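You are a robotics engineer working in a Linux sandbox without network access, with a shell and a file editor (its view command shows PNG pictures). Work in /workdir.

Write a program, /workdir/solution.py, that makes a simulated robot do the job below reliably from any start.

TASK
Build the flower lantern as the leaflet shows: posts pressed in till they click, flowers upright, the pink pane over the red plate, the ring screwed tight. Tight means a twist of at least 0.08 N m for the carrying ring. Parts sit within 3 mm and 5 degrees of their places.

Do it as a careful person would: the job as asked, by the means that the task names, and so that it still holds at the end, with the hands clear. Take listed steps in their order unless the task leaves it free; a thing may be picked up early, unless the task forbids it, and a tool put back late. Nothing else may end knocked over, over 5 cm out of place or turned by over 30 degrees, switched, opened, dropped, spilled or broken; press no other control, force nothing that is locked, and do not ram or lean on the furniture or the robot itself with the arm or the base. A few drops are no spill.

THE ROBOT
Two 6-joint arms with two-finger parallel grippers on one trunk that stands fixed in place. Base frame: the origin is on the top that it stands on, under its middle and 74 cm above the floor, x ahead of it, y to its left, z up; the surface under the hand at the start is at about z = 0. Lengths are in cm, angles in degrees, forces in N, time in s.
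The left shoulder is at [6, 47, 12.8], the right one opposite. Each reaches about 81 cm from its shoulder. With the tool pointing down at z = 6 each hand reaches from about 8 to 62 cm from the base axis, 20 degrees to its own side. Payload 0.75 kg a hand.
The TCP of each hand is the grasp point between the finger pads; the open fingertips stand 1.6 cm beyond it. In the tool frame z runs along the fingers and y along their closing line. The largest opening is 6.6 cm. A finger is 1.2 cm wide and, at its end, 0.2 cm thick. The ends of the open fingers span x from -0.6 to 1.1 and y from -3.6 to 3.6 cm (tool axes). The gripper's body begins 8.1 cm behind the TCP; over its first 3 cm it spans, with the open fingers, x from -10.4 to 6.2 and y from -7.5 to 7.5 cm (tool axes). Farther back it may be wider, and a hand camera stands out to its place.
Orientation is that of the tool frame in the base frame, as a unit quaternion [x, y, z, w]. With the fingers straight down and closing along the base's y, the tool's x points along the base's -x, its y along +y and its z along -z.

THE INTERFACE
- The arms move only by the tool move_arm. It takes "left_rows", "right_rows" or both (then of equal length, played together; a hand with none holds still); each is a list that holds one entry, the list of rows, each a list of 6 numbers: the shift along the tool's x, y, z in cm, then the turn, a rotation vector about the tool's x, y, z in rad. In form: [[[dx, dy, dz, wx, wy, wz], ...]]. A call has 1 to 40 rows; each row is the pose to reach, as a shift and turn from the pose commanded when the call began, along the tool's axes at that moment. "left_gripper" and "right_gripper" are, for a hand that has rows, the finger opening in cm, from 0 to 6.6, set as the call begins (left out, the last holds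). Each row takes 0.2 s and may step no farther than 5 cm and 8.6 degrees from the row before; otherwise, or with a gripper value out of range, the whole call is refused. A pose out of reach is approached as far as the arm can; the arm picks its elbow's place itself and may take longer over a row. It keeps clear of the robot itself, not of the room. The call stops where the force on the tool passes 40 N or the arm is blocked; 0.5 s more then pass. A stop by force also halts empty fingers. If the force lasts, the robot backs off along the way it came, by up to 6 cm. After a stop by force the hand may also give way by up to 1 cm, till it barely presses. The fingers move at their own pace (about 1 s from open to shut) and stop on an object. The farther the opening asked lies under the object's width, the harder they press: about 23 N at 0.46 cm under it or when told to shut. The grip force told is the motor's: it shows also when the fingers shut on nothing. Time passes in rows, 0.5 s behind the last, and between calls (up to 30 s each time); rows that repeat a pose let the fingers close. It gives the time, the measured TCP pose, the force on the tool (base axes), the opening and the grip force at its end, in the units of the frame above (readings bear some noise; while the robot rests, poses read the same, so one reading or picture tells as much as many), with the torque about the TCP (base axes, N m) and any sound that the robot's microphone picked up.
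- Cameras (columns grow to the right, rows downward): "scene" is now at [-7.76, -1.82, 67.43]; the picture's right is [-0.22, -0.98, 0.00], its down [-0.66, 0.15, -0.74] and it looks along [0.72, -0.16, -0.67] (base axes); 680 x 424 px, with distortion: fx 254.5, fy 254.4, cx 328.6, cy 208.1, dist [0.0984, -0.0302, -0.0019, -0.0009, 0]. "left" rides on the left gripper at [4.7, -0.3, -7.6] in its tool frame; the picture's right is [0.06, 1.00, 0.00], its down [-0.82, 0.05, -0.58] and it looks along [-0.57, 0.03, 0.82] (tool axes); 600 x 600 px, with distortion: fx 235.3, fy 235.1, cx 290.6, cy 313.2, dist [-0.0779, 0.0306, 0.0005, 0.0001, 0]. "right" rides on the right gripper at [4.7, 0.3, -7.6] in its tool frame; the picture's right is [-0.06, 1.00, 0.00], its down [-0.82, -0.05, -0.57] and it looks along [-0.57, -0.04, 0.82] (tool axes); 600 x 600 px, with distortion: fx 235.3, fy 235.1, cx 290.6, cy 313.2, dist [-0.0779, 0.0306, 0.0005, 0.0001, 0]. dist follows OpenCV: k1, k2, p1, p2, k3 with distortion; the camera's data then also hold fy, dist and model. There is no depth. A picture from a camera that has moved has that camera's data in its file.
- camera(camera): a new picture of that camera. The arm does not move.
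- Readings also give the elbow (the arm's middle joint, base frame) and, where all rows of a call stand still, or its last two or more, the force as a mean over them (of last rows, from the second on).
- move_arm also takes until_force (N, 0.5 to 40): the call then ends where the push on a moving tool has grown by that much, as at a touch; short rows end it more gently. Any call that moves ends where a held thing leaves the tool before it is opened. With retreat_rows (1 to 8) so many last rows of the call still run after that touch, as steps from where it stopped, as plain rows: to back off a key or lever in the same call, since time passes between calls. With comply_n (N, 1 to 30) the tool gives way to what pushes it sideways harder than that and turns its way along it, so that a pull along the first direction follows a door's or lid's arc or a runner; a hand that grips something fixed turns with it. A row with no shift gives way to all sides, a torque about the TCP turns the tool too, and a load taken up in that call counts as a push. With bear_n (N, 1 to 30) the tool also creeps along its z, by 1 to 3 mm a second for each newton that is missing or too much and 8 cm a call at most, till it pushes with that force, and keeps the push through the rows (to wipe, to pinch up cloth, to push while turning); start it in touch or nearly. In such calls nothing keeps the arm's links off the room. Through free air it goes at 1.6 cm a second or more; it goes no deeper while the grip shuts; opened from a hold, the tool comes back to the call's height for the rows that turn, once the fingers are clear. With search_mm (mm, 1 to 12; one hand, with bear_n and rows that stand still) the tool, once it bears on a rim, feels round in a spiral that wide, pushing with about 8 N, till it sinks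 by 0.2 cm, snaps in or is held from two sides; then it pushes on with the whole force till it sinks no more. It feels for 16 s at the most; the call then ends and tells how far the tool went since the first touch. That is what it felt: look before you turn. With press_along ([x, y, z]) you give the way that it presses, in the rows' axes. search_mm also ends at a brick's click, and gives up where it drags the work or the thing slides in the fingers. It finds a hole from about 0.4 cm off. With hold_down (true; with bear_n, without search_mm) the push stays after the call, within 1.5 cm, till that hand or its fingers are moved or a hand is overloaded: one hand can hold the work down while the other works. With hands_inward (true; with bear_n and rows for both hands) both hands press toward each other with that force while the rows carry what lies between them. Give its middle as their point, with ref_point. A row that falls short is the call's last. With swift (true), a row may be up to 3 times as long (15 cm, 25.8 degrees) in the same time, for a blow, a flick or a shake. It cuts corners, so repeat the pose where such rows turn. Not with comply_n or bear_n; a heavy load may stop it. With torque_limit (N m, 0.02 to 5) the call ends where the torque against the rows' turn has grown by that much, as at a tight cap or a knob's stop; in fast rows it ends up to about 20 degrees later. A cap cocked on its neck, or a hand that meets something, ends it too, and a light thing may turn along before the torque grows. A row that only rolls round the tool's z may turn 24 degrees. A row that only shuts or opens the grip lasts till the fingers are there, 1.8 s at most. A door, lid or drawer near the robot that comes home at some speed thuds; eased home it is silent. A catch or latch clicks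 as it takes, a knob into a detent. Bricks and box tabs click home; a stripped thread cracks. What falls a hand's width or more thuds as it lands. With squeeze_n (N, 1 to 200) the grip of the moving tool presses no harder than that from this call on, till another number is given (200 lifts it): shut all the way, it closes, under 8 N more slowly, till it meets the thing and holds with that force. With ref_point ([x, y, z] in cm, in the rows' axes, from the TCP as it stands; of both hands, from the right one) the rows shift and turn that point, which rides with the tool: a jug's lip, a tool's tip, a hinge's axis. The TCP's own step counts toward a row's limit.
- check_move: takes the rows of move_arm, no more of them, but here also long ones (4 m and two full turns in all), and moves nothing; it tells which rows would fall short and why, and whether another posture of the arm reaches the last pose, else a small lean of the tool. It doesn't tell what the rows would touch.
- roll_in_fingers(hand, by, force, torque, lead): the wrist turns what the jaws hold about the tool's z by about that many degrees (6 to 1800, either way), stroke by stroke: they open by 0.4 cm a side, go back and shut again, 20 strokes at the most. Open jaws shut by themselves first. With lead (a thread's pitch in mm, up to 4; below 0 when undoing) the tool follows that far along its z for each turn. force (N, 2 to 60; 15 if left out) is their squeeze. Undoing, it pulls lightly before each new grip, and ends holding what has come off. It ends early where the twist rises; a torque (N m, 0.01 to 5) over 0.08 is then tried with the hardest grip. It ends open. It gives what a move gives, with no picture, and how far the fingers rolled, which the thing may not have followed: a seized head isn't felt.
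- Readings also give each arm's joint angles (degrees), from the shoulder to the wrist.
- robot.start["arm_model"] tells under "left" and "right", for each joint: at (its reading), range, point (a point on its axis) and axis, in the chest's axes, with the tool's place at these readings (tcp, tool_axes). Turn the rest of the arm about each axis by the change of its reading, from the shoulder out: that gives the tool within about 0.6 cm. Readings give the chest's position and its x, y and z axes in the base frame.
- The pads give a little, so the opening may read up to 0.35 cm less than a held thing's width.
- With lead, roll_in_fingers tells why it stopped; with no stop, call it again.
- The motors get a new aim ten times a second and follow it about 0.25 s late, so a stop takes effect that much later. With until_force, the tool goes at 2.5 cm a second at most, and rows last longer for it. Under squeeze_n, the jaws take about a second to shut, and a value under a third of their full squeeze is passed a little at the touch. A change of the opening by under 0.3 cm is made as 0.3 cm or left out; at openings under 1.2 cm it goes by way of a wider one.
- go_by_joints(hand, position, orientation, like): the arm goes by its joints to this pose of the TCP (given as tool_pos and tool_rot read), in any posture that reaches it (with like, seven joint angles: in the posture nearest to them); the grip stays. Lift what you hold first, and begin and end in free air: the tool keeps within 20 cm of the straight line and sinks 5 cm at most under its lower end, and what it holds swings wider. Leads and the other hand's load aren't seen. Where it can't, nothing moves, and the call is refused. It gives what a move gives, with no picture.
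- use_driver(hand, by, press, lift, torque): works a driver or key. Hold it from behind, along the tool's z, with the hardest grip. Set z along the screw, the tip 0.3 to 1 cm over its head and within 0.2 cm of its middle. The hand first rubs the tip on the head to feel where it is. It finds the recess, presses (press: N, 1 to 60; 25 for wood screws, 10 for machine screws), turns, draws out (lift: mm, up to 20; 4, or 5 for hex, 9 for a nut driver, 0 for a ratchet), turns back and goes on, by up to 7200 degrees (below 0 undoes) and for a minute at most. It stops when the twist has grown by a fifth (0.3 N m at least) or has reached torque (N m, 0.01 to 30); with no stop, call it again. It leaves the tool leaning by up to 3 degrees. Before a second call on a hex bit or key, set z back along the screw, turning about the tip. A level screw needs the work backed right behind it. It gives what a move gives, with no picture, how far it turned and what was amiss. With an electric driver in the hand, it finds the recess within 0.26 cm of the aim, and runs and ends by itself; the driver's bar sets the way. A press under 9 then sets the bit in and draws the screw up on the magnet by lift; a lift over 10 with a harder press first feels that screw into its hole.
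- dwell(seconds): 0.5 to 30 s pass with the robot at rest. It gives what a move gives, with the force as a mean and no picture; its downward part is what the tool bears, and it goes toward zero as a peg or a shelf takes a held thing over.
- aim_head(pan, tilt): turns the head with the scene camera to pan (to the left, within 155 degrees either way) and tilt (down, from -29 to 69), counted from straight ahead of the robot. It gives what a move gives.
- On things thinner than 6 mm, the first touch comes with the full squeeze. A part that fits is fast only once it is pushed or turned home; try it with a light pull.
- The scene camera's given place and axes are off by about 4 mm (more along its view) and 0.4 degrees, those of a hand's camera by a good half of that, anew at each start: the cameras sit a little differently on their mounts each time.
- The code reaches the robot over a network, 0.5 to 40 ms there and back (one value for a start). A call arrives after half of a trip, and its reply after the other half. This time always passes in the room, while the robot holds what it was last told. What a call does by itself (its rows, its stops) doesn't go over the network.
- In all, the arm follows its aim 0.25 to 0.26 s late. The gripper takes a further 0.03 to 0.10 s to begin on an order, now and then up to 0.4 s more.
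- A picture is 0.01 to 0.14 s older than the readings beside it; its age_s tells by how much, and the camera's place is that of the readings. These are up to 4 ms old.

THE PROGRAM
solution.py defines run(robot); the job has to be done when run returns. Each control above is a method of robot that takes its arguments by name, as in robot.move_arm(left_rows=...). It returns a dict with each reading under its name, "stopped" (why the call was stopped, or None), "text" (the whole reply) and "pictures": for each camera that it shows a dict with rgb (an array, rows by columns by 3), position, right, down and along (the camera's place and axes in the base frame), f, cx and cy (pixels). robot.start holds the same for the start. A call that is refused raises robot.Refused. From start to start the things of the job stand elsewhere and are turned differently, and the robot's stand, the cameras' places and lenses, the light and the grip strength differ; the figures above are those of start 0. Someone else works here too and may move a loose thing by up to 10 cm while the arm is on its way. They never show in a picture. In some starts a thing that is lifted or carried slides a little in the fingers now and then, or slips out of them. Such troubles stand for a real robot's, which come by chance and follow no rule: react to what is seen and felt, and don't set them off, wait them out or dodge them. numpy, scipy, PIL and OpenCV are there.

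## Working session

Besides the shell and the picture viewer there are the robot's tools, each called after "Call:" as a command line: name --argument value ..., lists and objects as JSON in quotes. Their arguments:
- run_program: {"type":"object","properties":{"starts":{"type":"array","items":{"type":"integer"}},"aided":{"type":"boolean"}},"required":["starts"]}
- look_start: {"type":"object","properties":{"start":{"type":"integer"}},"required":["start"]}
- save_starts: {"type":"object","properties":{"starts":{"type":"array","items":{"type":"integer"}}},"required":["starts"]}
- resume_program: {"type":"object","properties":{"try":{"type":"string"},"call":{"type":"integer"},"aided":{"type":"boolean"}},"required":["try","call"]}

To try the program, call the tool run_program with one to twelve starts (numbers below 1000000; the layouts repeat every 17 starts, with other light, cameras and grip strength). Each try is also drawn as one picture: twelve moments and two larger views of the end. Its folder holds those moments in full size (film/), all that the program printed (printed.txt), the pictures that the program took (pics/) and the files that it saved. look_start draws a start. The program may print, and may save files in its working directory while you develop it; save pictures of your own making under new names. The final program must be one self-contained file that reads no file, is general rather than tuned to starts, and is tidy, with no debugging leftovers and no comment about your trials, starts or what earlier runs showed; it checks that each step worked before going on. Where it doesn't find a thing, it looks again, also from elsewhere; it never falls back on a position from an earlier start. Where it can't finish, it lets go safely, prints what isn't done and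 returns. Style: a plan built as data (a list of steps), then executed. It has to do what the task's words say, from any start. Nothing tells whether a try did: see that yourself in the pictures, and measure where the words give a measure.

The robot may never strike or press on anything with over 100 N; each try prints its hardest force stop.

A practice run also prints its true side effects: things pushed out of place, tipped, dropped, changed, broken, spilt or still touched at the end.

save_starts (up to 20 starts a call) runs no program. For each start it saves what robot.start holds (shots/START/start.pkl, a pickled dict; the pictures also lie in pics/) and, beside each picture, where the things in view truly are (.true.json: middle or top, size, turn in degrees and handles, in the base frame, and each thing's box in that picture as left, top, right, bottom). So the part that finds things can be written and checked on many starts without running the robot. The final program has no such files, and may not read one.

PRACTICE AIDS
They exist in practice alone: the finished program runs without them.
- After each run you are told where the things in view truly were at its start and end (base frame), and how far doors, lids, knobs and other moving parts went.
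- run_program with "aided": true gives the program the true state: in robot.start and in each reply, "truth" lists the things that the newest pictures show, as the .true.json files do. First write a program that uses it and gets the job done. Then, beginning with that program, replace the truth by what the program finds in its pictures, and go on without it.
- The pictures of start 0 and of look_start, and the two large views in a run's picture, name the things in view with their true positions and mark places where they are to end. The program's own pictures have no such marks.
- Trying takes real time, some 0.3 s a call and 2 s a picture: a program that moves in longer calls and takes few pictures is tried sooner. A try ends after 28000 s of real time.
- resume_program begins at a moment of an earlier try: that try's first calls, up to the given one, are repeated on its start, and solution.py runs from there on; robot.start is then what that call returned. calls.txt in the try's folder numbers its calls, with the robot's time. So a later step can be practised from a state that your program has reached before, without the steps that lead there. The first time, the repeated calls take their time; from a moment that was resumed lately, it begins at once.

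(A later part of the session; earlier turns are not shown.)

```bash
cd /workdir; cat src/c_vision.py src/d_seek.py
```

```text
# ------------------------------------------------------------------------------------ vision

# Log ratios of red and blue to green, counted from those of the table top.
COLOURS = {
    'table': [(0, 0), (.04, -.06)], 'wood': [(.16, -.22), (.25, -.33)], 'white': [(-.11, .13)],
    'blue': [(-.4, .4)], 'green': [(-.41, -.18)], 'pink': [(.2, .35)], 'teal': [(-.56, .23)],
    'yellow': [(0, -.7)], 'gold': [(0, -.7), (.15, -.65)], 'red': [(.8, .15)],
}
TABLE = (28, -52), (66, 52)     # the corners of the part of the table that the hands can work on


def grid(low, high, step):
    return np.stack(np.meshgrid(*map(np.arange, low, high, (step, step)), [0.], indexing='ij'), -1)[:, :, 0]


def camera_pose(picture):
    axes = np.array([picture['right'], picture['down'], picture['along']], float).T
    return pose(picture['position'], Rotation.from_matrix(axes).as_matrix())


class View:
    """A picture freed of lens distortion, with its camera's pose."""

    def __init__(self, picture):
        self.f = np.array([picture['f'], picture.get('fy', picture['f'])])
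        self.centre = np.array([picture['cx'], picture['cy']])
        lens = np.c_[np.diag(self.f), self.centre]
        lens = np.r_[lens, [Z]]
        self.centre = self.centre + 20
        flat = np.r_[np.c_[np.diag(self.f), self.centre], [Z]]
        rgb = np.asarray(picture['rgb'])
        self.size = np.array(rgb.shape[1::-1]) + 40
        maps = cv2.initUndistortRectifyMap(lens, np.array(picture.get('dist', [0.] * 5), float),
                                           None, flat, tuple(self.size), cv2.CV_32FC1)
        self.rgb = cv2.remap(rgb, *maps, cv2.INTER_CUBIC, borderMode=cv2.BORDER_REPLICATE)
        self.valid = ((maps[0] > 2) & (maps[0] < rgb.shape[1] - 3)
                      & (maps[1] > 2) & (maps[1] < rgb.shape[0] - 3))
        self.T = camera_pose(picture)
        self.tint = np.zeros(2)
        self.hands = []
        self.shares = {}

    def project(self, points):
        local = apply(inverse(self.T), points)
        return local[..., :2] / np.maximum(local[..., 2:], .3) * self.f + self.centre

    def rays(self, pixels):
        return np.c_[(pixels - self.centre) / self.f, np.ones(len(pixels))] @ self.T[:3, :3].T

    def at(self, image, pixels):
        """The image's values at pixels; zero outside it."""
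        x, y = np.moveaxis(pixels.round().astype(int), -1, 0)
        inside = (x >= 0) & (x < self.size[0]) & (y >= 0) & (y < self.size[1])
        values = image[y * inside, x * inside]
        return values * inside.reshape(inside.shape + (1,) * (image.ndim - 2))

    def chroma(self):
        log = np.log(cv2.GaussianBlur(self.rgb.astype(np.float32), (0, 0), .6) + 4)
        return log[..., ::2] - log[..., 1:2]

    def table_tint(self):
        """The commonest chroma where the table top should be."""
        pixels = self.project(grid(*TABLE, .5).reshape(-1, 3))
        chroma = self.at(self.chroma(), pixels[self.at(self.valid & (self.rgb.max(2) > 70), pixels)])
        tint = np.median(chroma, 0)
        for spread in (.15, .1, .07):
            tint = np.median(chroma[norm(chroma - tint) < spread], 0)
        return tint

    def share(self, colour):
        """How surely each pixel is of this colour, from 0 to 1."""
        if colour not in self.shares:
            self.shares[colour] = self._share(colour)
        return self.shares[colour]

    def _share(self, colour):
        chroma = self.chroma() - self.tint.astype(np.float32)

        def distance(samples):
            return np.min([cv2.magnitude(chroma[..., 0] - r, chroma[..., 1] - b)
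                           for r, b in samples], axis=0)

        own = COLOURS[colour]
        others = [s for samples in COLOURS.values() if not set(samples) & set(own) for s in samples]
        lead = distance(others) - distance(own)
        bright = np.clip((self.rgb.max(2) - (70 if colour == 'white' else 35)) / np.float32(20), 0, 1)
        return np.clip(.5 + 6 * lead, 0, 1) * bright * self.valid

    def silhouette(self, bodies, corner=(0, 0), size=None):
        mask = np.zeros(tuple(self.size if size is None else size)[::-1], np.uint8)
        for body in bodies:
            if (body.middle - self.T[:3, 3]) @ self.T[:3, 2] < 0:
                continue
            pixels = ((self.project(apply(body.T, body.shape.corners)) - corner) * 8).astype(np.int32)
            for part in np.split(pixels, np.cumsum([len(s) for s in body.shape.solids])[:-1]):
                cv2.fillConvexPoly(mask, cv2.convexHull(part), 1, cv2.LINE_8, 3)
        return mask

    def cast(self, pixels, bodies):
        """The depth and the colour of the nearest body at each pixel."""
        rays = self.rays(pixels)
        depth, colour = np.full(len(rays), np.inf), np.full(len(rays), '', object)
        for body in bodies:
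            toward = body.middle - self.T[:3, 3]
            near = np.flatnonzero(norm(np.cross(unit(rays), toward)) < body.shape.radius)
            local = inverse(body.T)
            hit = body.shape.hit(apply(local, self.T[:3, 3]), rays[near] @ local[:3, :3].T)
            nearer = hit < depth[near]
            depth[near[nearer]], colour[near[nearer]] = hit[nearer], body.shape.colour
        return depth, colour


class Outline:
    """The edges of one body that one view should show, and where the picture has them."""

    def __init__(self, view, body, scene):
        self.view, self.body = view, body
        edges, R = body.shape.edges, body.T[:3, :3]
        points = apply(body.T, edges[:, :3])
        eye = view.T[:3, 3] - points
        depth = -eye @ view.T[:3, 2]
        n1, n2 = edges[:, 6:9] @ R.T, edges[:, 9:12] @ R.T
        facing = np.c_[(n1 * unit(eye)).sum(1), (n2 * unit(eye)).sum(1)]
        width = facing * edges[:, 12:] * view.f[0] / norm(eye)[:, None]
        bend = (n1 * n2).sum(1)
        contour = facing.prod(1) < 0
        crease = (width.min(1) > 3) & ((bend < .6) | (bend > .9999))
        pixels = view.project(points)
        along = view.project(points + .01 * edges[:, 3:6] @ R.T) - pixels
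        across = unit(along) @ [[0, -1], [1, 0]]
        outward = view.project(points + .01 * (n1 + n2)) - pixels
        across *= np.where((outward * across).sum(1) < 0, -1, 1)[:, None]
        keep = np.flatnonzero((contour | crease) & (depth > 1.5) & view.at(view.valid, pixels))
        others = [b for b in scene if b is not body] + view.hands
        free = view.cast(pixels[keep], [body])[0] > depth[keep] - .15
        for side in (-3, 3):
            near, colour = view.cast(pixels[keep] + side * across[keep], others)
            free &= (near > depth[keep] - .3) & ((colour != 'dark') | (near > depth[keep] + 3))
        behind = view.cast(pixels[keep] + 2.5 * across[keep], others + [body])[1]
        keep, behind = keep[free], behind[free]
        self.local, self.across = edges[keep, :3], across[keep]
        self.border = contour[keep] & (behind != body.shape.colour)
        self.weight = np.minimum(1, norm(along[keep]) * 100 / 4)
        self.share = view.share(body.shape.colour)

    def search(self, reach):
        """Looks for the likeliest edge within reach pixels across each expected one."""
        self.found = self.view.project(apply(self.body.T, self.local))
        self.seen = np.zeros(len(self.found), bool)
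        if not len(self.found):
            return
        steps = np.arange(-reach - 2.5, reach + 2.6, .5)
        line = self.found[:, None] + steps[:, None] * self.across[:, None]

        def profile(image):
            rows = [(line + k * self.across[:, None, ::-1] * [1, -1]).astype(np.float32)
                    for k in (-1, 0, 1)]
            return np.mean([cv2.remap(image, row, None, cv2.INTER_CUBIC) for row in rows], axis=0)

        slope = norm(gaussian_filter1d(profile(self.view.rgb), 1.4, axis=1, order=1))
        share = profile(self.share)
        drop = np.roll(share, 4, 1) - np.roll(share, -4, 1)
        merit = np.sqrt(slope) * np.where(self.border[:, None], .1 + np.clip(drop, 0, 1), 1)
        merit *= (slope >= np.roll(slope, 1, 1)) & (slope >= np.roll(slope, -1, 1))
        merit *= np.exp(-.5 * (steps / reach) ** 2) * (abs(steps) <= reach)
        rows, best = np.arange(len(line)), np.clip(merit.argmax(1), 1, len(steps) - 2)
        a, b, c = (slope[rows, best + k] for k in (-1, 0, 1))
        shift = steps[best] + .25 * np.clip((a - c) / (a - 2 * b + c - 1e-9), -1, 1)
        self.found = self.found + shift[:, None] * self.across
        self.seen = (merit[rows, best] > 0) & (b > 1.3) & self.view.at(self.view.valid, self.found)

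    def errors(self):
        """The edges' points, their errors in pixels, and those errors' gradients per cm."""
        points = apply(self.body.T, self.local)
        pixels = self.view.project(points)
        gradient = [((self.view.project(points + .01 * axis) - pixels) * self.across).sum(1) * 100
                    for axis in (X, Y, Z)]
        return points, ((pixels - self.found) * self.across).sum(1), np.transpose(gradient)

    def support(self):
        """The weight of the edges that the picture bears out, and that of all."""
        good = self.seen & (abs(self.errors()[1]) < 1.2)
        return np.array([self.weight @ good, self.weight.sum()])


def fit(views, bodies, scene, slack, reaches=(9, 7, 5, 3, 2, 2)):
    """Moves bodies and views till their edges meet those in the pictures.

    slack maps what may move, carriers first, to the doubt in its pose: shifts and turns along
    the base axes.  Returns for each body the share of its edges that the pictures bear out.
    """
    movers = list(slack)
    priors = [mover.T for mover in movers]
    stiffness = np.concatenate([np.asarray(slack[mover], float) ** -2 for mover in movers])
    scene = list(scene) + [body for body in bodies if body not in scene]
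    for index, reach in enumerate(reaches):
        if index in (0, len(reaches) - 2):
            outlines = [Outline(view, body, scene) for view in views for body in bodies]
        for edges in outlines:
            edges.search(reach)
        for scale in (reach * .7, reach * .5, reach * .35):
            matrix = np.diag(stiffness)
            pull = stiffness * np.concatenate([offset(m.T, T) for m, T in zip(movers, priors)])
            for edges in outlines:
                points, error, gradient = edges.errors()
                weight = edges.weight * edges.seen / (1 + (error / scale) ** 2) ** 2 / scale ** 2
                rows = np.zeros((len(points), len(stiffness)))
                own = edges.body if edges.body in slack else edges.body.carrier
                for mover, sign in ((own, 1), (edges.view, -1)):
                    if mover in slack:
                        k = 6 * movers.index(mover)
                        turn = np.radians(np.cross(points - mover.T[:3, 3], gradient))
                        rows[:, k:k + 6] = sign * np.c_[gradient, turn]
                matrix += rows.T * weight @ rows
                pull += rows.T * weight @ error
            twists = np.linalg.solve(matrix, -pull).reshape(-1, 6)
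            for mover, T in [(m, nudged(m.T, twist)) for m, twist in zip(movers, twists)]:
                mover.T = T
    totals = [sum(e.support() for e in outlines if e.body is body) for body in bodies]
    return [good / max(count, 12) for good, count in totals]


class Matcher:
    """Rates poses of a shape by how well its silhouette covers its colour in some views.

    Bodies of the scene that may hide it, which for a shape known to be near a place are
    those before that place, do not count against a pose.
    """

    def __init__(self, views, shape, scene, near=None):
        self.views, self.shape, self.votes = views, shape, []
        alike = [body for body in scene if set(COLOURS[body.shape.colour]) & set(COLOURS[shape.colour])]
        for view in views:
            eye = view.T[:3, 3]
            before = [body for body in scene if body.shape is not BASE
                      and (near is None or norm(body.middle - eye) < norm(near - eye))]
            blind, hidden = (cv2.dilate(view.silhouette(bodies), np.ones((3, 3), np.uint8))
                             for bodies in (view.hands + alike, before))
            votes = (2 * view.share(shape.colour) - 1) * view.valid * (1 - blind)
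            self.votes.append(np.where(hidden, votes.clip(0), votes))

    def _patches(self, T):
        body = Body(self.shape, T)
        for view, votes in zip(self.views, self.votes):
            pixels = view.project(apply(T, self.shape.corners))
            low = np.clip(pixels.min(0) - 8, 0, view.size).astype(int)
            high = np.clip(pixels.max(0) + 8, 0, view.size).astype(int)
            if (high > low).all():
                yield (view.silhouette([body], low, high - low), votes[low[1]:high[1], low[0]:high[0]],
                       norm(body.middle - view.T[:3, 3]))

    def score(self, T):
        return sum(float((mask * votes).sum()) * distance for mask, votes, distance in self._patches(T))

    def overlap(self, T):
        """Silhouette and colour in common, as a share of both together."""
        common, union = 0., 0.
        for mask, votes, distance in self._patches(T):
            around = cv2.dilate(mask, np.ones((13, 13), np.uint8))
            common += distance * (mask * (votes > 0)).sum()
            union += distance * ((around * (votes > 0)).sum() + (mask * (votes < 0)).sum())
        return common / max(union, 1000)

    def climb(self, T, steps, rounds=3):
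        """Improves T by shifts and turns about the shape's middle, halving them each round."""
        twists = np.diag(steps)[np.flatnonzero(steps)]
        best = self.score(T)
        for scale in .5 ** np.arange(rounds):
            for _ in range(6):
                before = best
                for twist in np.r_[twists, -twists] * scale:
                    trial = nudged(T @ pose(self.shape.middle), twist) @ pose(-self.shape.middle)
                    score = self.score(trial)
                    if score > best:
                        T, best = trial, score
                if best == before:
                    break
        return T

    def merit(self, T, shifts):
        """A quick rating of T under many shifts at once."""
        inner = apply(T, self.shape.inner) + shifts[..., None, :]
        return sum(view.at(votes, view.project(inner)).clip(-.4).mean(-1)
                   for view, votes in zip(self.views, self.votes))


def resting(shape, heights, tilt, turns):
    """Poses of a shape that rests at these heights, with its middle over the origin."""
    poses = [spin(turn) @ spin(tilt, X) @ pose(-shape.middle) for turn in turns]
    return [raised(T, height - apply(T, shape.corners)[:, 2].min()) for height in heights for T in poses]


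BOARD = .9      # the height of the racks' boards
RESTS = {
    BASE: resting(BASE, [0], 0, range(0, 90, 10)),
    LIGHT: resting(LIGHT, [0, BOARD], 0, [0]) + resting(LIGHT, [0], 24, range(0, 360, 45)),
    POST: resting(POST, [2.3], 0, range(0, 90, 15)),
    ROOF: resting(ROOF, [BOARD, 0], 0, range(0, 90, 10)),
    RING: (resting(RING, [BOARD, 0], 101, range(0, 360, 20)) + resting(RING, [BOARD, 0], 0, range(0, 180, 20))),
    **{pane: resting(pane, [BOARD], 0, range(90, 270, 10)) for pane in PANES.values()}}
LOOSE = np.array([2., 2., 1., 4., 4., 10.])     # the doubt in a pose that is only roughly known
RESTING = np.array([1., 1., .15, 2., 2., 10.])  # the same for a thing that rests as it should


def study(views, shape, place, scene):
    """The shape as it lies near a place, and how well the views bear that out, from 0 to 1."""
    matcher = Matcher(views, shape, scene, place)
    shifts = grid(place[:2] - 2.4, place[:2] + 2.5, .3).reshape(-1, 3)
    starts = [pose(shifts[matcher.merit(rest, shifts).argmax()]) @ rest for rest in RESTS[shape]]
    results = []
    for start in sorted(starts, key=matcher.score)[-4:] if len(starts) > 10 else starts:
        body = Body(shape, matcher.climb(start, np.array([.3, .3, 0, 0, 0, 5]), 2))
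        support = fit(views, [body], scene, {body: RESTING}, (5, 3, 2, 2))[0]
        results.append((body, .7 * support + .3 * matcher.overlap(body.T)))
    return max(results, key=lambda result: result[1])


def seek(views, shape, scene, low=TABLE[0], high=TABLE[1]):
    """The likeliest body of a shape between low and high that is not in the scene yet, or None."""
    matcher = Matcher(views, shape, scene)
    rest, places = RESTS[shape][0], grid(low, high, min(1., shape.radius / 8))
    merit = cv2.GaussianBlur(matcher.merit(rest, places), (0, 0), .7)
    peaks = (merit == cv2.dilate(merit, np.ones((7, 7), np.uint8))) & (merit > merit.max() - 2)
    guesses = [Body(shape, pose(place) @ rest) for place in places[peaks][np.argsort(-merit[peaks])[:12]]]
    parts = [body for body in scene if body.shape in RESTS]
    guesses = [guess for guess in guesses if all(part.distance(guess.middle[None])[0] > 1 for part in parts)]
    best = None, .5
    for guess in sorted(guesses, key=lambda guess: -matcher.overlap(guess.T))[:3]:
        body, trust = study(views, shape, guess.middle, scene)
        if trust > best[1] and all(body.gap(part) > -.3 for part in parts):
            best = body, trust
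        if best[1] > .65:
            break
    return best[0]
```

```bash
cd /workdir; cat src/e_arm.py src/f_bench.py
```

```text
# -------------------------------------------------------------------------------------- arms

SHOULDERS = {'left': np.array([6., 47., 12.8]), 'right': np.array([6., -47., 12.8])}
UPPER_ARM, FOREARM, HAND = np.array([6., 0., 30.]), 30., 20.
LOWEST, HIGHEST = np.array([-150, -95, 28, -160, 12, -165]), np.array([150, 66, 165, 160, 119, 165])
SAG = np.array([0, -1., -.45, 0, 0, 0])         # command less joint angle, without friction
PLAY = np.array([.12, .8, .3, .15, .1, .15])    # what friction adds to that while a joint moves
WAIST, SHOULDER, ELBOW = np.eye(6)[:3]
OPEN = 6.6


class Trouble(Exception):
    """A step did not go as it should."""


def require(condition, otherwise):
    if not condition:
        raise Trouble(otherwise)


def links(side, q):
    """The poses of the upper arm, the forearm and the tool at these joint angles."""
    upper = pose(SHOULDERS[side], rot(q[0] * Z) @ rot(q[1] * Y))
    fore = upper @ pose(UPPER_ARM, rot(q[2] * Y))
    wrist = fore @ pose(FOREARM * Z, rot(q[3] * Z) @ rot(q[4] * Y) @ rot(q[5] * Z))
    return upper, fore, wrist @ pose(HAND * Z)


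def joints(side, T):
    """The joint angles for a tool pose, elbow up; the arm is stretched if it falls short."""
    wrist = T[:3, 3] - HAND * T[:3, 2] - SHOULDERS[side]
    upper, crook = norm(UPPER_ARM), np.arctan2(UPPER_ARM[0], UPPER_ARM[2])
    bend = np.arccos(np.clip((wrist @ wrist - upper ** 2 - FOREARM ** 2) / (2 * upper * FOREARM), -1, 1))
    rise = (np.arctan2(norm(wrist[:2]), wrist[2])
            - np.arctan2(FOREARM * np.sin(bend), upper + FOREARM * np.cos(bend)))
    M = (rot(bearing(wrist) * Z) @ rot(np.degrees(rise + bend) * Y)).T @ T[:3, :3]
    return np.r_[bearing(wrist), np.degrees([
        rise - crook, bend + crook, np.arctan2(M[1, 2], M[0, 2]),
        np.arccos(np.clip(M[2, 2], -1, 1)), np.arctan2(M[2, 1], -M[2, 0])])]


def read_pose(reply, side):
    return pose(reply[side + '_tool_pos'], Rotation.from_quat(reply[side + '_tool_rot']).as_matrix())


def between(a, b, step):
    """Even steps from a, which is left out, to b."""
    count = max(1, int(np.ceil(np.max(abs(b - a) / step))))
    return [a + (b - a) * (k + 1) / count for k in range(count)]


class Arm:
    """Knows where its hand truly is, and moves it in spite of the soft joints.

    q holds the joint angles as read and command those last ordered.  error is what the
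    calibration finds: an offset for each joint, a shift of the arm, and a twist of the camera
    on its mount.  load is the body in the fingers.
    """

    def __init__(self, robot, side):
        self.robot, self.side = robot, side
        self.mount = inverse(read_pose(robot.start, side)) @ camera_pose(robot.start['pictures'][side])
        self.error = np.zeros(15)
        self.load = None
        self.note(robot.start)
        self.command = self.q + SAG

    def note(self, reply):
        self.reply = reply
        self.gap = reply[self.side + '_finger_gap']
        self.q = joints(self.side, read_pose(reply, self.side))

    def frames(self, q):
        return [pose(self.error[6:9]) @ T for T in links(self.side, q + self.error[:6])]

    @property
    def T(self):
        return self.frames(self.q)[2]

    def camera(self, q):
        return self.frames(q)[2] @ self.mount @ pose(self.error[9:12], rot(self.error[12:]))

    def solve(self, T):
        return joints(self.side, pose(-self.error[6:9]) @ T) - self.error[:6]

    def strain(self, T):
        """Zero for a pose well within reach, 1 at its limit, and infinite beyond."""
        q = self.solve(T)
        room = np.min(np.minimum(q - LOWEST, HIGHEST - q) / [20, 10, 30, 30, 15, 30])
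        return max(0., 1 - room) if room > 0 else np.inf

    def bodies(self, q, gap):
        upper, fore, hand = self.frames(q)
        return hand_bodies(hand, gap) + [Body(LIMB, upper @ pose(3 * X)), Body(LIMB, fore)]

    def hold(self, body):
        if self.load and self.load.carrier is self:
            self.load.ride(None)
        self.load = body
        if body:
            body.ride(self)

    def bringing(self, T):
        """The tool's pose that puts the load at T."""
        return T @ inverse(self.load.local)

    def send(self, commands, **options):
        """Runs through joint commands, in rows that are short enough."""
        path = [self.command]
        for command in commands:
            step = offset(links(self.side, command)[2], links(self.side, path[-1])[2])
            count = int(max(norm(step[:3]) / 4, norm(step[3:]) / 7)) + 1
            path += list(np.linspace(path[-1], command, count + 1)[1:])
        for first in range(1, len(path), 40):
            part = path[first:first + 40]
            origin = inverse(links(self.side, self.command)[2])
            steps = [origin @ links(self.side, command)[2] for command in part]
            rows = [np.r_[T[:3, 3], np.radians(rotvec(T))].tolist() for T in steps]
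            self.note(self.robot.move_arm(**{self.side + '_rows': [rows]}, **options))
            self.command = self.q.copy() if self.reply['stopped'] else part[-1]
            if self.load and self.gap < .1:
                self.hold(None)
                raise Trouble('the part has slipped from the fingers')
            require(not self.reply['stopped'], f'the {self.side} arm was stopped: {self.reply["stopped"]}')

    def follow(self, path, free=True, **options):
        """Runs through joint angles, leading each joint by its friction."""
        start = last = self.q
        lead = np.clip(self.command - SAG - start, -PLAY, PLAY)
        commands, run = [], np.zeros(6)
        for q in path:
            lead = np.where(abs(q - last) > .02, PLAY * np.sign(q - last), lead)
            run = np.where(run * (q - last) < 0, 0, run) + q - last
            commands.append(q + SAG + lead)
            last = q
        self.send(commands, **options)
        if free:
            self.command = np.where(abs(run) > 1.5, self.q + SAG + lead, self.command)

    def slide(self, T, step=1.5, **options):
        """Moves the hand along a straight line."""
        origin = self.T
        twists = between(np.zeros(6), offset(T, origin), np.repeat([step, 3 * step], 3))
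        self.follow([self.solve(nudged(origin, twist)) for twist in twists], **options)

    def settle(self, T, within=.15):
        """Slides to a pose in free air, and makes up for what the hand falls short."""
        for _ in range(4):
            self.slide(T)
            if norm(self.T[:3, 3] - T[:3, 3]) < within:
                break

    def fingers(self, opening, squeeze=200):
        if opening:
            self.hold(None)
        self.send([self.command], **{self.side + '_gripper': opening, 'squeeze_n': squeeze})

    def gains(self, point):
        """Where a point of the load is, and how far a degree of waist, shoulder and elbow moves it."""
        local = apply(self.load.local, point)
        place = apply(self.T, local)
        return place, np.transpose([apply(self.frames(self.q + axis)[2], local) - place
                                    for axis in (WAIST, SHOULDER, ELBOW)])

    def urged(self, turns):
        """The command that takes up the friction of waist, shoulder and elbow and adds these turns."""
        turns = np.r_[turns, 0, 0, 0]
        way, wind = np.sign(turns), self.command - SAG - self.q
        return self.command + way * np.maximum(PLAY - way * wind, 0) + turns

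    def aim(self, point, target, within=.04):
        """Works waist and elbow till the shoulder alone would swing a point of the load onto target.

        The wrist's joints, which move in jerks, are left alone.
        """
        for _ in range(16):
            place, gains = self.gains(point)
            turns = np.linalg.solve(gains, target - place)
            off = (abs(turns) * norm(gains.T) > within) * [1, 0, 1]
            if not off.any():
                return
            self.send([self.urged(.7 * turns * off)])

    def dip(self, point, height):
        """Swings a point of the load down toward a height by the shoulder; gives the height it reaches."""
        place, gains = self.gains(point)
        self.send(between(self.command, self.urged([0, (height - place[2]) / gains[2, 1], 0]), .25))
        return self.gains(point)[0][2]


# ------------------------------------------------------------------------------------- bench

LEAFLET = Body(Shape('white', [np.r_[outline(12.5, 28, 0, 17.5, -5), outline(5, 28, 27, 10, -5)]]), pose())
PARTS = [ROOF, *PANES.values(), POST, POST, POST, POST, LIGHT, RING]
ARM_DOUBT = np.array([1, 1, 1, 3, 3, 3, .7, .7, .7, .3, .3, .3, .25, .25, .25])
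STATIONS = (0, 20, 0), (-35, 35, 50), (-30, 50, -40), (0, 50, 0), (30, 50, 40), (35, 35, -50)
PARKED = (42, 40, 25), -35, 0       # place, heading and tilt of the left hand; the right mirrors it
OUTLOOKS = ([((50, 22, 22), -25, 0), ((34, 14, 25), 10, 0), PARKED],
            [((56, 34, 20), -65, 15), ((50, 4, 24), -35, 30), ((31, 30, 22), -10, 0), PARKED])


class Bench:
    """The robot, and what it knows of the things on the table."""

    def __init__(self, robot):
        self.robot = robot
        self.arms = self.left, self.right = Arm(robot, 'left'), Arm(robot, 'right')
        self.tints = {name: View(picture).table_tint() for name, picture in robot.start['pictures'].items()}
        self.head = camera_pose(robot.start['pictures']['scene'])
        self.base = None
        self.plate = None       # the turn about the base's z that brings its -y side to the red plate
        self.parts, self.holders = [], []
        self.floor = 15.        # the height that travelling hands keep above

    @property
    def things(self):
        return self.parts + self.holders + ([self.base] if self.base else [])

    def others(self, *bodies):
        return [thing for thing in self.things if thing not in bodies]

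    def loose(self, shape):
        return [part for part in self.parts if part.shape is shape and not part.carrier]

    def fitted(self, shape):
        return [part for part in self.parts if part.shape is shape and part.carrier is self.base]

    def other(self, arm):
        return self.right if arm is self.left else self.left

    def clearance(self, arm, q, gap=None, spare=()):
        """How near the arm and its load come to anything but the spare bodies, up to 3 cm."""
        own = arm.bodies(q, gap or arm.gap)
        palm, other = own[0], self.other(arm)
        if arm.load:
            own.append(Body(arm.load.shape, palm.T @ arm.load.local))
        scene = self.others(arm.load, *spare) + [LEAFLET] + other.bodies(other.q, other.gap)
        return min(palm.bottom - BOARD, *(a.gap(b) for a in own for b in scene))

    def travel(self, arm, T):
        """Takes a hand to a pose by its joints, over whatever is in the way."""
        def room(q):
            tip = arm.frames(q)[2]
            bottom = Body(arm.load.shape, tip @ arm.load.local).bottom if arm.load else tip[2, 3] - 2
            return min(self.clearance(arm, q), bottom - self.floor)

        start, goal = arm.q, arm.solve(T)
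        if abs(start - goal).max() < 1.5:
            return
        margin = min(2., room(start), room(goal)) - .3
        for lift in (0, 5, 10, 15, 22, 30, 40):
            stops = start, start - lift * SHOULDER, goal - lift * SHOULDER, goal
            path = [q for a, b in zip(stops, stops[1:]) if abs(a - b).max() > .01
                    for q in between(a, b, [3, 3, 4, 6, 6, 7])]
            if all(room(q) > margin for q in path):
                return arm.follow(path)
        raise Trouble(f'the {arm.side} arm has no free way')

    def mirrored(self, arm, place, heading, tilt):
        out = 1 if arm is self.left else -1
        return tool(np.multiply(place, [1, out, 1]), heading * out, tilt)

    def park(self, arm):
        self.travel(arm, self.mirrored(arm, *PARKED))

    def is_free(self, arm, T):
        return arm.strain(T) < .8 and self.clearance(arm, arm.solve(T)) > 2

    def look(self, arm=None):
        """A view from this arm's camera, or from the head."""
        name = arm.side if arm else 'scene'
        view = View(self.robot.camera(camera=name)['pictures'][name])
        if arm:
            arm.q = joints(arm.side, view.T @ inverse(arm.mount))
        view.T = arm.camera(arm.q) if arm else self.head
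        view.tint = self.tints[name]
        for each in self.arms:
            view.hands += each.bodies(each.q, each.gap)[slice(1, 3) if each is arm else slice(None)]
        return view

    def look_from(self, eyes, target, arms):
        """A view of target from one of these places, by whichever arm gets there most easily."""
        options = []
        for arm, eye, turn, tilt, roll in itertools.product(
                arms, eyes, (-40, 0, 40), (0, 15, 30, 45, 60), range(-120, 121, 30)):
            T = tool(eye, bearing(eye - SHOULDERS[arm.side]) + turn, tilt, roll) @ pose(-arm.mount[:3, 3])
            sight = apply(inverse(T @ arm.mount), target)
            aside = norm((sight[:2] / sight[2] - [0, -.55]) / [.9, .35])
            if sight[2] > 0 and aside < 1:
                options.append((aside + arm.strain(T) + abs(roll) / 200, arm, T))
        for _, arm, T in sorted(options, key=lambda option: option[0]):
            if self.is_free(arm, T):
                self.park(self.other(arm))
                self.travel(arm, T)
                return self.look(arm)
        raise Trouble('there is no place to look from')

    def refit(self, views, body, slack=LOOSE):
        """Corrects a body's pose from views, and tells how well they bear it out."""
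        matcher = Matcher(views, body.shape, self.others(body), body.middle)
        body.T = matcher.climb(body.T, slack * [.4, .4, .4, 0, 0, .4])
        return fit(views, [body], self.others(body), {body: slack})[0]

    def spot_base(self):
        """The base as the head sees it, and that view."""
        view = self.look()
        base = seek([view], BASE, [])
        require(base, 'the base is not in sight')
        fit([view], [base], [], {base: LOOSE * [1, 1, .01, .01, .01, 1]}, (4, 3, 2, 2))
        return base, view

    def take_station(self, arm, target, turn, tilt, roll):
        """Points a hand at target from above, turned from the arm's own bearing by turn."""
        heading = bearing(target - SHOULDERS[arm.side]) + turn
        for angle in sorted(range(0, 65, 5), key=lambda angle: abs(angle - tilt)):
            T = tool(target, heading, angle, roll) @ pose(-21 / np.cos(np.radians(angle)) * Z)
            if self.is_free(arm, T):
                return self.travel(arm, T)

    def calibrate(self):
        """Finds the errors of both arms and of the head from pictures of the base."""
        for arm in self.arms:
            self.park(arm)
        base, _ = self.spot_base()
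        first, sights = base.T, []
        for arm in self.arms:
            for station in STATIONS:
                self.take_station(arm, apply(base.T, BASE_TOP * Z), *station)
                view, seen = self.look(arm), Body(BASE, base.T)
                if self.refit([view], seen) > .5:
                    edges = Outline(view, seen, [])
                    edges.search(2)
                    edges.weight *= edges.seen & (abs(edges.errors()[1]) < 1.2)
                    sights.append((arm, arm.q, edges))
                    misfit = self.adjust(sights, base, first)
            self.park(arm)
            require(sum(sight[0] is arm for sight in sights) > 3, 'the base is not seen by the hand')
        again, view = self.spot_base()
        print('calibrated', len(sights), misfit, again.T[:3, 3] - first[:3, 3], self.left.error, self.right.error)  #dbg
        require(norm(again.T[:3, 3] - first[:3, 3]) < .4 and misfit < 1, 'the base has been moved')
        fit([view], [base], [], {view: np.full(6, .5)})
        self.head, self.base = view.T, base

    def adjust(self, sights, base, first):
        """Fits the arms' errors and the base's place to all sights; gives the misfit in pixels."""
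        def residuals(x):
            self.left.error, self.right.error = x[:30].reshape(2, 15) * ARM_DOUBT
            base.T = nudged(first, np.r_[x[30:32], 0, 0, 0, 2 * x[32]])
            errors = []
            for arm, q, edges in sights:
                edges.view.T, edges.body = arm.camera(q), base
                errors.append(edges.errors()[1] * np.sqrt(edges.weight))
            return np.concatenate(errors + [x])

        errors = residuals(least_squares(residuals, np.zeros(33), max_nfev=8).x)
        return np.sqrt(np.mean(errors[:-33] ** 2))

    def survey(self):
        """Finds the base and every part that is neither fitted nor held."""
        for arm in self.arms:
            self.park(arm)
        views, self.floor = [self.look()], 15.
        for outlooks in OUTLOOKS:
            for arm in self.arms:
                for T in (self.mirrored(arm, *outlook) for outlook in outlooks):
                    if not arm.load and self.is_free(arm, T):
                        self.travel(arm, T)
                        views.append(self.look(arm))
            missing = self.take_stock(views)
            if not missing:
                break
        self.floor = 3.
        self.holders = self.holders or [Body(HOLDERS[part.shape], upright(part.T))
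                                        for part in self.parts if part.shape in HOLDERS]

    def take_stock(self, views):
        """Finds all loose things anew in views; gives the shapes that they don't show."""
        self.parts = [part for part in self.parts if part.carrier]
        if fit(views, [self.base], self.parts, {self.base: RESTING}, (4, 3, 2, 2))[0] < .5:
            found = seek(views, BASE, [])
            require(found, 'the base is not in sight')
            self.base.T = nearest(found.T, self.base.T)
        wanted, missing = list(PARTS), []
        for part in self.parts:
            wanted.remove(part.shape)
        for shape in wanted:
            found = seek(views, shape, self.things)
            tell(self, found, 'survey') if found else print('missing', shape.colour)  #dbg
            if found:
                self.parts.append(found)
            else:
                missing.append(shape)
        return missing
```

```bash
cd /workdir; cat src/g_hand.py src/h_steps.py dev/hooks.py dev/lib.py dev/x1.py dev/world.py
```

```text
# ---------------------------------------------------------------------------------- handling


def grasps(point, headings, tilts, depth=0.):
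    """Tool poses, each with a cost, whose fingers cross a point depth beyond the TCP.

    The first tilt is the best.
    """
    return [(tool(point, heading, tilt) @ pose(-depth * Z), abs(tilt - tilts[0]) / 40)
            for heading in headings for tilt in tilts]


def turned(options, turns):
    return [(spin(turn) @ T, cost) for turn in turns for T, cost in options]


# How a part is taken: the opening to come with, the opening that then holds it, how far it is
# lifted at first, and the poses of the tool in the part's frame.
Handling = collections.namedtuple('Handling', 'opening width lift grasps')
QUARTERS = 0, 90, 180, 270
HANDLING = {
    BASE: Handling(OPEN, 4.85, .4, turned(grasps((0, -4.4, 1.6), (0, 180), (20, 10, 30, 40), 1.6), QUARTERS)),
    LIGHT: Handling(5.2, 3.65, 4, grasps(2.2 * Z, range(0, 360, 15), (25, 0, 12, 35, 45, 55), 1)),
    POST: Handling(4, 1.75, 3, grasps(11.4 * Z, QUARTERS, (15, 5, 25, 35))),
}
STANDOFF = 5.5      # how far from a part the hand stops to look
NEAR = np.array([.5, .5, .4, 2., 2., 3.])       # the doubt in a pose just found
STEADY = np.array([.3, .3, .2, .4, .4, 1.5])    # the same for the base


def effort(bench, arm, poses, opening, spare):
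    """What it costs a hand to be at these poses: for its reach, and for lack of room."""
    cost = max(map(arm.strain, poses))
    if cost < np.inf:
        room = min(bench.clearance(arm, arm.solve(T), opening, spare) for T in poses)
        cost += max(0, 1.8 - room) ** 2 if room > 0 else np.inf
    return cost


def choose(bench, body, arms, goals):
    """The arm, grasp and goal by which a body is most easily moved."""
    handling, options = HANDLING[body.shape], []
    for arm, (grasp, cost) in itertools.product(arms, handling.grasps):
        T = body.T @ grasp
        poses = T, T @ pose(-STANDOFF * Z), raised(T, handling.lift)
        away = min(.5, norm(offset(poses[1], arm.T) / np.repeat([10, 100], 3)))
        options.append((cost + away, max(map(arm.strain, poses)), arm, grasp, poses))
    best, least = None, np.inf
    for cost, strain, arm, grasp, poses in sorted(options, key=lambda option: option[0] + option[1]):
        if cost + strain >= least:
            break
        cost += effort(bench, arm, poses, handling.opening, [body])
        for goal, height in sorted(goals, key=lambda goal: arm.strain(goal[0] @ grasp)):
            if cost < least:
                turning = abs(arm.solve(goal @ grasp) - arm.solve(poses[0]))[3:].max() / 400
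                total = cost + turning + effort(bench, arm, [goal @ grasp, raised(goal, height) @ grasp],
                                                handling.opening, [body, bench.base])
                if total < least:
                    best, least = (arm, grasp, goal), total
    require(best, 'there is no way to take hold of it')
    print('  choose', best[0].side, 'cost %.2f tilt %.0f heading %.0f' % (least, 180 - lean(body.T @ best[1]), bearing(-(body.T @ best[1])[:3, 0])))  #dbg
    return best


def examine(bench, arm, body):
    """Finds from close by how a loose body lies."""
    views, others = [bench.look(arm)], bench.others(body)
    seen, trust = study(views, body.shape, body.middle, others)
    print('  examine', bench.robot.shots - 1, 'trust %.2f' % trust)  #dbg
    require(trust > .5, 'it is not where it was')
    body.T = seen.T
    fit(views, [body], others, {body: NEAR}, (3, 2, 2))
    tell(bench, body, '  seen')  #dbg


def pick(bench, body, arms, goals):
    """Takes a body up in a way that suits one of the goals; gives the arm and that goal.

    A goal is a pose, and the height above it from which the body must come.
    """
    handling = HANDLING[body.shape]
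    for looks in range(5):
        arm, grasp, goal = choose(bench, body, arms, goals)
        ready = body.T @ grasp @ pose(-STANDOFF * Z)
        if looks and norm(offset(ready, arm.T) / np.repeat([2, 15], 3)) < 1:
            break
        require(looks < 4, 'its pose is not clear')
        if not bench.other(arm).load:
            bench.park(bench.other(arm))
        bench.travel(arm, ready)
        arm.fingers(OPEN)
        examine(bench, arm, body)
    arm.fingers(handling.opening)
    arm.slide(body.T @ grasp @ pose(-3.5 * Z))
    arm.settle(body.T @ grasp)
    print('  at grasp', offset(arm.T, body.T @ grasp))  #dbg
    arm.fingers(0)
    print('  gap', arm.gap, arm.reply[arm.side + '_finger_force'])  #dbg
    require(abs(arm.gap - handling.width) < .2 + handling.width / 15, 'the fingers have missed it')
    arm.hold(body)
    arm.slide(raised(arm.T, handling.lift), step=1)
    return arm, goal


def release(arm):
    """Lets go of the load and draws back."""
    arm.fingers(HANDLING[arm.load.shape].opening)
    arm.slide(arm.T @ pose(-STANDOFF * Z))


def check(bench, arm, slack=NEAR, posts=()):
    """Measures the load, the base and some of its posts in one picture."""
    views, load, base = [bench.look(arm)], arm.load, bench.base
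    before = [load.T, base.T]  #dbg
    slacks = {base: STEADY, load: slack, **dict.fromkeys(posts, np.array([.05, .05, .05, 1, 1, 1]))}
    support = fit(views, list(slacks), bench.things, slacks, (6, 4, 3, 2, 2))
    print('  check', bench.robot.shots - 1, np.array(support), 'load', offset(load.T, before[0]), 'base', offset(base.T, before[1]))  #dbg
    require(min(support[:2]) > .5, 'the part or the base is not where it should be')


# ------------------------------------------------------------------------------------- steps

WORKPLACE = np.array([40.5, -11.5, 0])      # the right hand can work all round the lantern here


def bring_base(bench):
    """Slides the base to where the right hand can work on it, with its sides along x and y."""
    base = bench.base

    def room(T):
        return min(Body(BASE, T).gap(other) - (2 if other.shape is LIGHT else 0) for other in bench.others(base))

    places = [pose(WORKPLACE + shift) for shift in sorted(grid((-2, -2), (2.1, 2.1), 1).reshape(-1, 3), key=norm)]
    place = max(places, key=lambda T: min(room(T), .8))
    arm, goal = pick(bench, base, bench.arms, [(place @ spin(turn), 1) for turn in QUARTERS])
    half = nudged(base.T, offset(raised(goal, .4), base.T) / 2)
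    arm.slide(arm.bringing(max((pose(shift) @ half for shift in (0 * X, 2 * Y, -2 * Y, 2 * X, -2 * X)),
                               key=lambda T: min(room(T), .8))), step=1)
    arm.slide(arm.bringing(raised(goal, .4)), step=1)
    arm.settle(arm.bringing(goal))
    release(arm)
    examine(bench, arm, base)
    base.T = nearest(base.T, place)
    require(norm(offset(base.T, place) / [1.5, 1.5, 1, 2, 2, 8]) < 1, 'the base has not followed')


def fit_light(bench):
    seat = pose(WELL_FLOOR * Z)
    arm, goal = pick(bench, bench.loose(LIGHT)[0], bench.arms,
                     [(bench.base.T @ seat @ spin(turn), 5) for turn in range(0, 360, 15)])
    light, seat = arm.load, inverse(bench.base.T) @ goal
    bench.park(bench.other(arm))
    bench.travel(arm, arm.bringing(raised(bench.base.T @ seat, 4.5)))
    check(bench, arm)
    arm.settle(arm.bringing(raised(bench.base.T @ seat, 2)))
    check(bench, arm)
    insert(bench, arm, seat, BASE_TOP - WELL_FLOOR, np.zeros(3), .08)
    arm.slide(arm.bringing(raised(bench.base.T @ seat, .25)), step=.5, free=False)
    release(arm)
    light.ride(bench.base)
    light.local = seat
    print(fit([bench.look(arm)], [light], bench.things, {light: NEAR}), offset(light.local, seat)); tell(bench, light)


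def insert(bench, arm, seat, depth, point, within):
    """Enters the load into its seat on the base, which it meets depth above its place there."""
    mouth = apply(raised(bench.base.T @ seat, depth), point)
    arm.settle(arm.bringing(raised(bench.base.T @ seat, depth + .45)))
    n = bench.robot.n  #dbg
    arm.aim(point, mouth, within)
    print('  aimed', bench.robot.n - n, arm.gains(point)[0] - mouth, offset(arm.load.T, bench.base.T @ seat)[3:])  #dbg
    for push in (.5, .8):
        height = arm.dip(point, mouth[2] - push)
        print('  dip', arm.gains(point)[0] - mouth, arm.reply[arm.side + '_contact_force'], arm.command - SAG - arm.q)  #dbg
        if height < mouth[2] - .3:
            return True
    return False


def fit_post(bench, x, y):
    socket = pose((x * SOCKET, y * SOCKET, SOCKET_FLOOR))
    post = max(bench.loose(POST), key=lambda post: post.T[1, 3])
    arm, goal = pick(bench, post, [bench.right], [(bench.base.T @ socket @ spin(turn), 4) for turn in QUARTERS])
    seat = inverse(bench.base.T) @ goal
    bench.travel(arm, arm.bringing(raised(bench.base.T @ seat, 4)))
    check(bench, arm)
    for _ in range(5):
        arm.settle(arm.bringing(raised(bench.base.T @ seat, 1.9)))
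        check(bench, arm)
        if insert(bench, arm, seat, BASE_TOP - SOCKET_FLOOR, np.zeros(3), .04):
            break
    for depth in (.3, -.1, -.5, -.9, -1.3):
        arm.slide(arm.bringing(raised(bench.base.T @ seat, depth)), step=.3, free=False)
        print('  push', depth, offset(post.T, bench.base.T @ seat), arm.reply[arm.side + '_contact_force'], arm.reply['text'][-120:])
    check(bench, arm); print(offset(post.T, bench.base.T @ seat)); tell(bench, post)
    release(arm)
    post.ride(bench.base)
    print(fit([bench.look(arm)], [bench.base, post], bench.things, {bench.base: STEADY, post: NEAR}), offset(post.local, seat)); tell(bench, post)



# ---- dev hooks
import pickle, time, sys, traceback, os
np.set_printoptions(precision=2, suppress=True, linewidth=200)
if __name__ == '<run_path>':
    _log = open('log.txt', 'w', buffering=1); _print = print
    def print(*a, **k): _print(*a, file=_log, **k)
class Proxy:
    def __init__(s, robot): s.__dict__.update(r=robot, n=0, shots=0, clock=0, start=robot.start, Refused=robot.Refused, last=robot.start, truth=robot.start.get('truth', []))
    def __getattr__(s, k):
        f = getattr(s.r, k)
        def call(**kw):
            r = f(**kw); s.n += 1; s.last = r; s.clock = r.get('clock', s.clock)
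            if k == 'camera': s.truth = r.get('truth', [])
            if r.get('stopped'): print('   [%d] STOP' % s.n, r['stopped'])
            extra = {a: b for a, b in r.items() if 'sound' in a or 'heard' in a}
            if extra: print('   [%d]' % s.n, extra)
            return r
        return call
def _names():
    d = {id(v): ('g', k) for k, v in globals().items() if isinstance(v, (type, Shape, Body)) and not k.startswith('_') and (not isinstance(v, type) or v.__module__ == Shape.__module__)}
    d.update({id(v): ('p', k) for k, v in PANES.items()}); return d
def dump(obj, name):
    names = _names()
    class P(pickle.Pickler):
        def persistent_id(s, o): return ('r', 0) if isinstance(o, Proxy) else names.get(id(o))
    with open(name, 'wb') as f: P(f).dump(obj)
def undump(name, robot=None):
    class U(pickle.Unpickler):
        def persistent_load(s, p): return robot if p[0] == 'r' else PANES[p[1]] if p[0] == 'p' else globals()[p[1]]
    return U(open(name, 'rb')).load()
_look = Bench.look
def _saving_look(self, arm=None):
    v = _look(self, arm); r = self.robot; name = arm.side if arm else 'scene'
    v.number = r.shots
    dump(dict(pic=r.last['pictures'][name], cam=name, T=v.T, tint=v.tint, hands=v.hands, truth=r.truth, call=r.n, things=self.things,
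              arms={a.side: dict(q=a.q, error=a.error, gap=a.gap, mount=a.mount, T=a.T, load=a.load) for a in self.arms}), 'shot%03d.pkl' % r.shots)
    r.shots += 1
    return v
Bench.look = _saving_look
def true_of(truth, body):
    key = {BASE: 'base', POST: 'corner post', ROOF: 'roof', RING: 'ring', LIGHT: 'votive'}.get(body.shape, body.shape.colour + ' flower')
    c = [t for t in truth if key in t['name']]
    return min(c, key=lambda t: norm(np.array(t['centre']) - body.middle)) if c else None
def tell(bench, body, tag=''):
    t = true_of(bench.robot.truth, body)
    s = '%s %s %s yaw %.1f lean %.1f' % (tag, body.shape.colour, body.T[:3, 3], bearing(body.T[:3, 0]), lean(body.T))
    if t: s += ' | true c %s yaw %s tilt %s foot %s dxy %s' % (t['centre'], t['yaw'], t['tilt'], t['foot_top_z'], (body.middle - t['centre'])[:2])
    print(s)
def checkpoint(bench, tag):
    dump((bench, bench.robot.n, bench.robot.shots), 'state_%s.pkl' % tag)
    print('== %s call %d clock %.0f real %.0f cpu %.0f' % (tag, bench.robot.n, bench.robot.clock, time.time() - _t0, time.process_time()))
_t0 = time.time()
def resume(robot, run, tag):
    p = Proxy(robot); bench, p.n, p.shots = undump('/workdir/runs/%s/state_%s.pkl' % (run, tag), p); return bench
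import os, pickle, glob, time, sys, json
for _f in sorted(glob.glob('/workdir/src/[a-z]_*.py')) + ['/workdir/dev/hooks.py']: exec(compile(open(_f).read(), _f, 'exec'))
def load(run, i):
    s = undump(f'/workdir/runs/{run}/shot{i:03d}.pkl'); v = View(s['pic']); v.T, v.tint, v.hands, v.s = s['T'], s['tint'], s['hands'], s
    return v
def overlay(view, bodies, scene=(), crop=None, sc=2, reach=3, hands=False):
    img = cv2.resize(view.rgb[..., ::-1].copy(), None, fx=sc, fy=sc, interpolation=cv2.INTER_CUBIC)
    pts = []
    for b in bodies:
        o = Outline(view, b, list(scene) + list(bodies)); o.search(reach)
        if not len(o.local): continue
        P, e, _ = o.errors(); uv = view.project(P); pts.append(uv)
        for p, ee, s, bo in zip(uv, e, o.seen, o.border):
            col = (0, 0, 255) if not s or abs(ee) > 1.2 else (0, 255, 0) if bo else (255, 128, 0)
            cv2.circle(img, tuple((((p + .5) * sc - .5) * 8).astype(int)), 6, col, -1, cv2.LINE_AA, 3)
    if hands:
        m = cv2.resize(view.silhouette(view.hands), None, fx=sc, fy=sc, interpolation=cv2.INTER_NEAREST)
        cv2.drawContours(img, cv2.findContours(m, cv2.RETR_LIST, cv2.CHAIN_APPROX_NONE)[0], -1, (255, 0, 255), 1)
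    if isinstance(crop, str) and pts:
        p = np.vstack(pts); crop = np.r_[np.maximum(p.min(0) - 15, 0), p.max(0) + 15].astype(int)
    if crop is not None and not isinstance(crop, str): img = img[int(crop[1] * sc):int(crop[3] * sc), int(crop[0] * sc):int(crop[2] * sc)]
    return img
def sheet(ims, cols, out='/workdir/v/a.png', cell=None):
    if cell: ims = [cv2.resize(i, None, fx=min(cell[0] / i.shape[1], cell[1] / i.shape[0]), fy=min(cell[0] / i.shape[1], cell[1] / i.shape[0]), interpolation=cv2.INTER_AREA) for i in ims]
    H = max(i.shape[0] for i in ims); W = max(i.shape[1] for i in ims)
    ims = [cv2.copyMakeBorder(i, 0, H - i.shape[0], 0, W - i.shape[1], 0) for i in ims]
    while len(ims) % cols: ims.append(ims[0] * 0)
    cv2.imwrite(out, np.vstack([np.hstack(ims[j:j + cols]) for j in range(0, len(ims), cols)]))
def truebody(t):
    n = t['name']; c = np.array(t['centre'])
    sh = BASE if 'base' in n else POST if 'corner post' in n else ROOF if 'roof' in n else RING if 'ring' in n else LIGHT if 'votive' in n else PANES.get(n.split()[0])
    if sh is None: return None
    return Body(sh, pose((c[0], c[1], t['foot_top_z'][0]), rot(t['yaw'] * Z)))
def truths(k):
    tr = {}
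    for c in ('scene', 'left', 'right'):
        for t in json.load(open(f'/workdir/shots/{k}/pics/000_{c}.true.json'))['things']: tr[t['name'] + str(t['centre'])] = t
    return list(tr.values())
class Fake:
    "kinematic robot without pictures"
    Refused = Exception
    def __init__(s, k):
        s.start = pickle.load(open(f'/workdir/shots/{k}/start.pkl', 'rb')); s.n = s.rows = 0
        s.T = {h: read_pose(s.start, h) for h in ('left', 'right')}; s.gap = dict(left=6.6, right=6.6); s.c = {h: links(h, joints(h, T) + SAG)[2] for h, T in s.T.items()}
    def reply(s):
        r = dict(stopped=None); s.n += 1
        for h, T in s.T.items(): r.update({h + '_tool_pos': T[:3, 3], h + '_tool_rot': Rotation.from_matrix(T[:3, :3]).as_quat(), h + '_finger_gap': s.gap[h]})
        return r
    def move_arm(s, **kw):
        for h in s.T:
            if h + '_rows' in kw:
                rows = np.array(kw[h + '_rows'][0]); s.rows += len(rows); q0 = joints(h, s.T[h]); last = np.eye(4)
                for row in rows:
                    D = pose(row[:3], rot(np.degrees(row[3:]))); o = offset(D, last); last = D; assert norm(o[:3]) <= 5 and norm(o[3:]) <= 8.6
                    c = joints(h, s.c[h] @ D) - SAG; q0 = np.clip(q0, c - PLAY, c + PLAY)
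                s.c[h] = s.c[h] @ D; s.T[h] = links(h, q0)[2]
            if h + '_gripper' in kw: s.gap[h] = max(kw[h + '_gripper'], .4)
        return s.reply()
def run(robot):
    b = Bench(Proxy(robot))
    b.calibrate(); print(b.left.error, b.right.error)
    tell(b, b.base); checkpoint(b, 'cal')
    for arm in b.arms:
        out = np.sign(SHOULDERS[arm.side][1])
        b.look(arm)
        for T in (tool((34, 14 * out, 25), 10 * out), tool((50, 22 * out, 22), -25 * out), tool((30, 32 * out, 24), -10 * out)):
            b.travel(arm, T); print(arm.strain(T), offset(arm.T, T)); b.look(arm)
        b.park(arm)
    checkpoint(b, 'views')
exec(open('/workdir/dev/lib.py').read())
def world(k):
    r = Proxy(Fake(k)); b = Bench(r)
    tr = truths(k)
    if k == 0: tr.append(dict(name='votive', centre=[63.4, 25.9, 2.5], yaw=0, tilt=0, foot_top_z=[0, 5]))
    bodies = [(truebody(t), t) for t in tr if truebody(t)]
    b.base = [x for x, t in bodies if x.shape is BASE][0]; b.parts = [x for x, t in bodies if x.shape is not BASE]
    board = [t for t in tr if 'pane rack' in t['name']]
    for x, t in bodies:
        if t['tilt'] > 10 and x.shape is LIGHT:
            d = np.sign(t['centre'][0] - board[0]['centre'][0]) * rot((board[0]['yaw'] - 90) * Z)[:, 0]
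            x.T = pose(t['centre'], rot(t['tilt'] * np.cross(Z, d))) @ pose(-2.5 * Z)
        if t['tilt'] > 10 and x.shape is RING: x.T = pose(np.r_[t['centre'][:2], 0]) @ resting(RING, [.9], 101, [t['yaw']])[0]
    b.holders = [Body(HOLDERS[p.shape], p.T) for p in b.parts if p.shape in HOLDERS]; b.floor = 3
    for a in b.arms: b.park(a)
    return b
if __name__ == '__main__':
  for k in range(17):
    b = world(k); t0 = time.time(); print('start', k, b.base.T[:2, 3], b.loose(LIGHT)[0].middle)
    try:
        arm, g, goal = choose(b, b.base, b.arms, [(pose(WORKPLACE) @ spin(t), 1) for t in QUARTERS]); print('     turn %.0f' % offset(goal, b.base.T)[5])
        b.base.T = pose(WORKPLACE)
        choose(b, b.loose(LIGHT)[0], b.arms, [(b.base.T @ pose(Z) @ spin(turn), 5) for turn in range(0, 360, 15)])
    except Trouble as e: print('  ', e)
```

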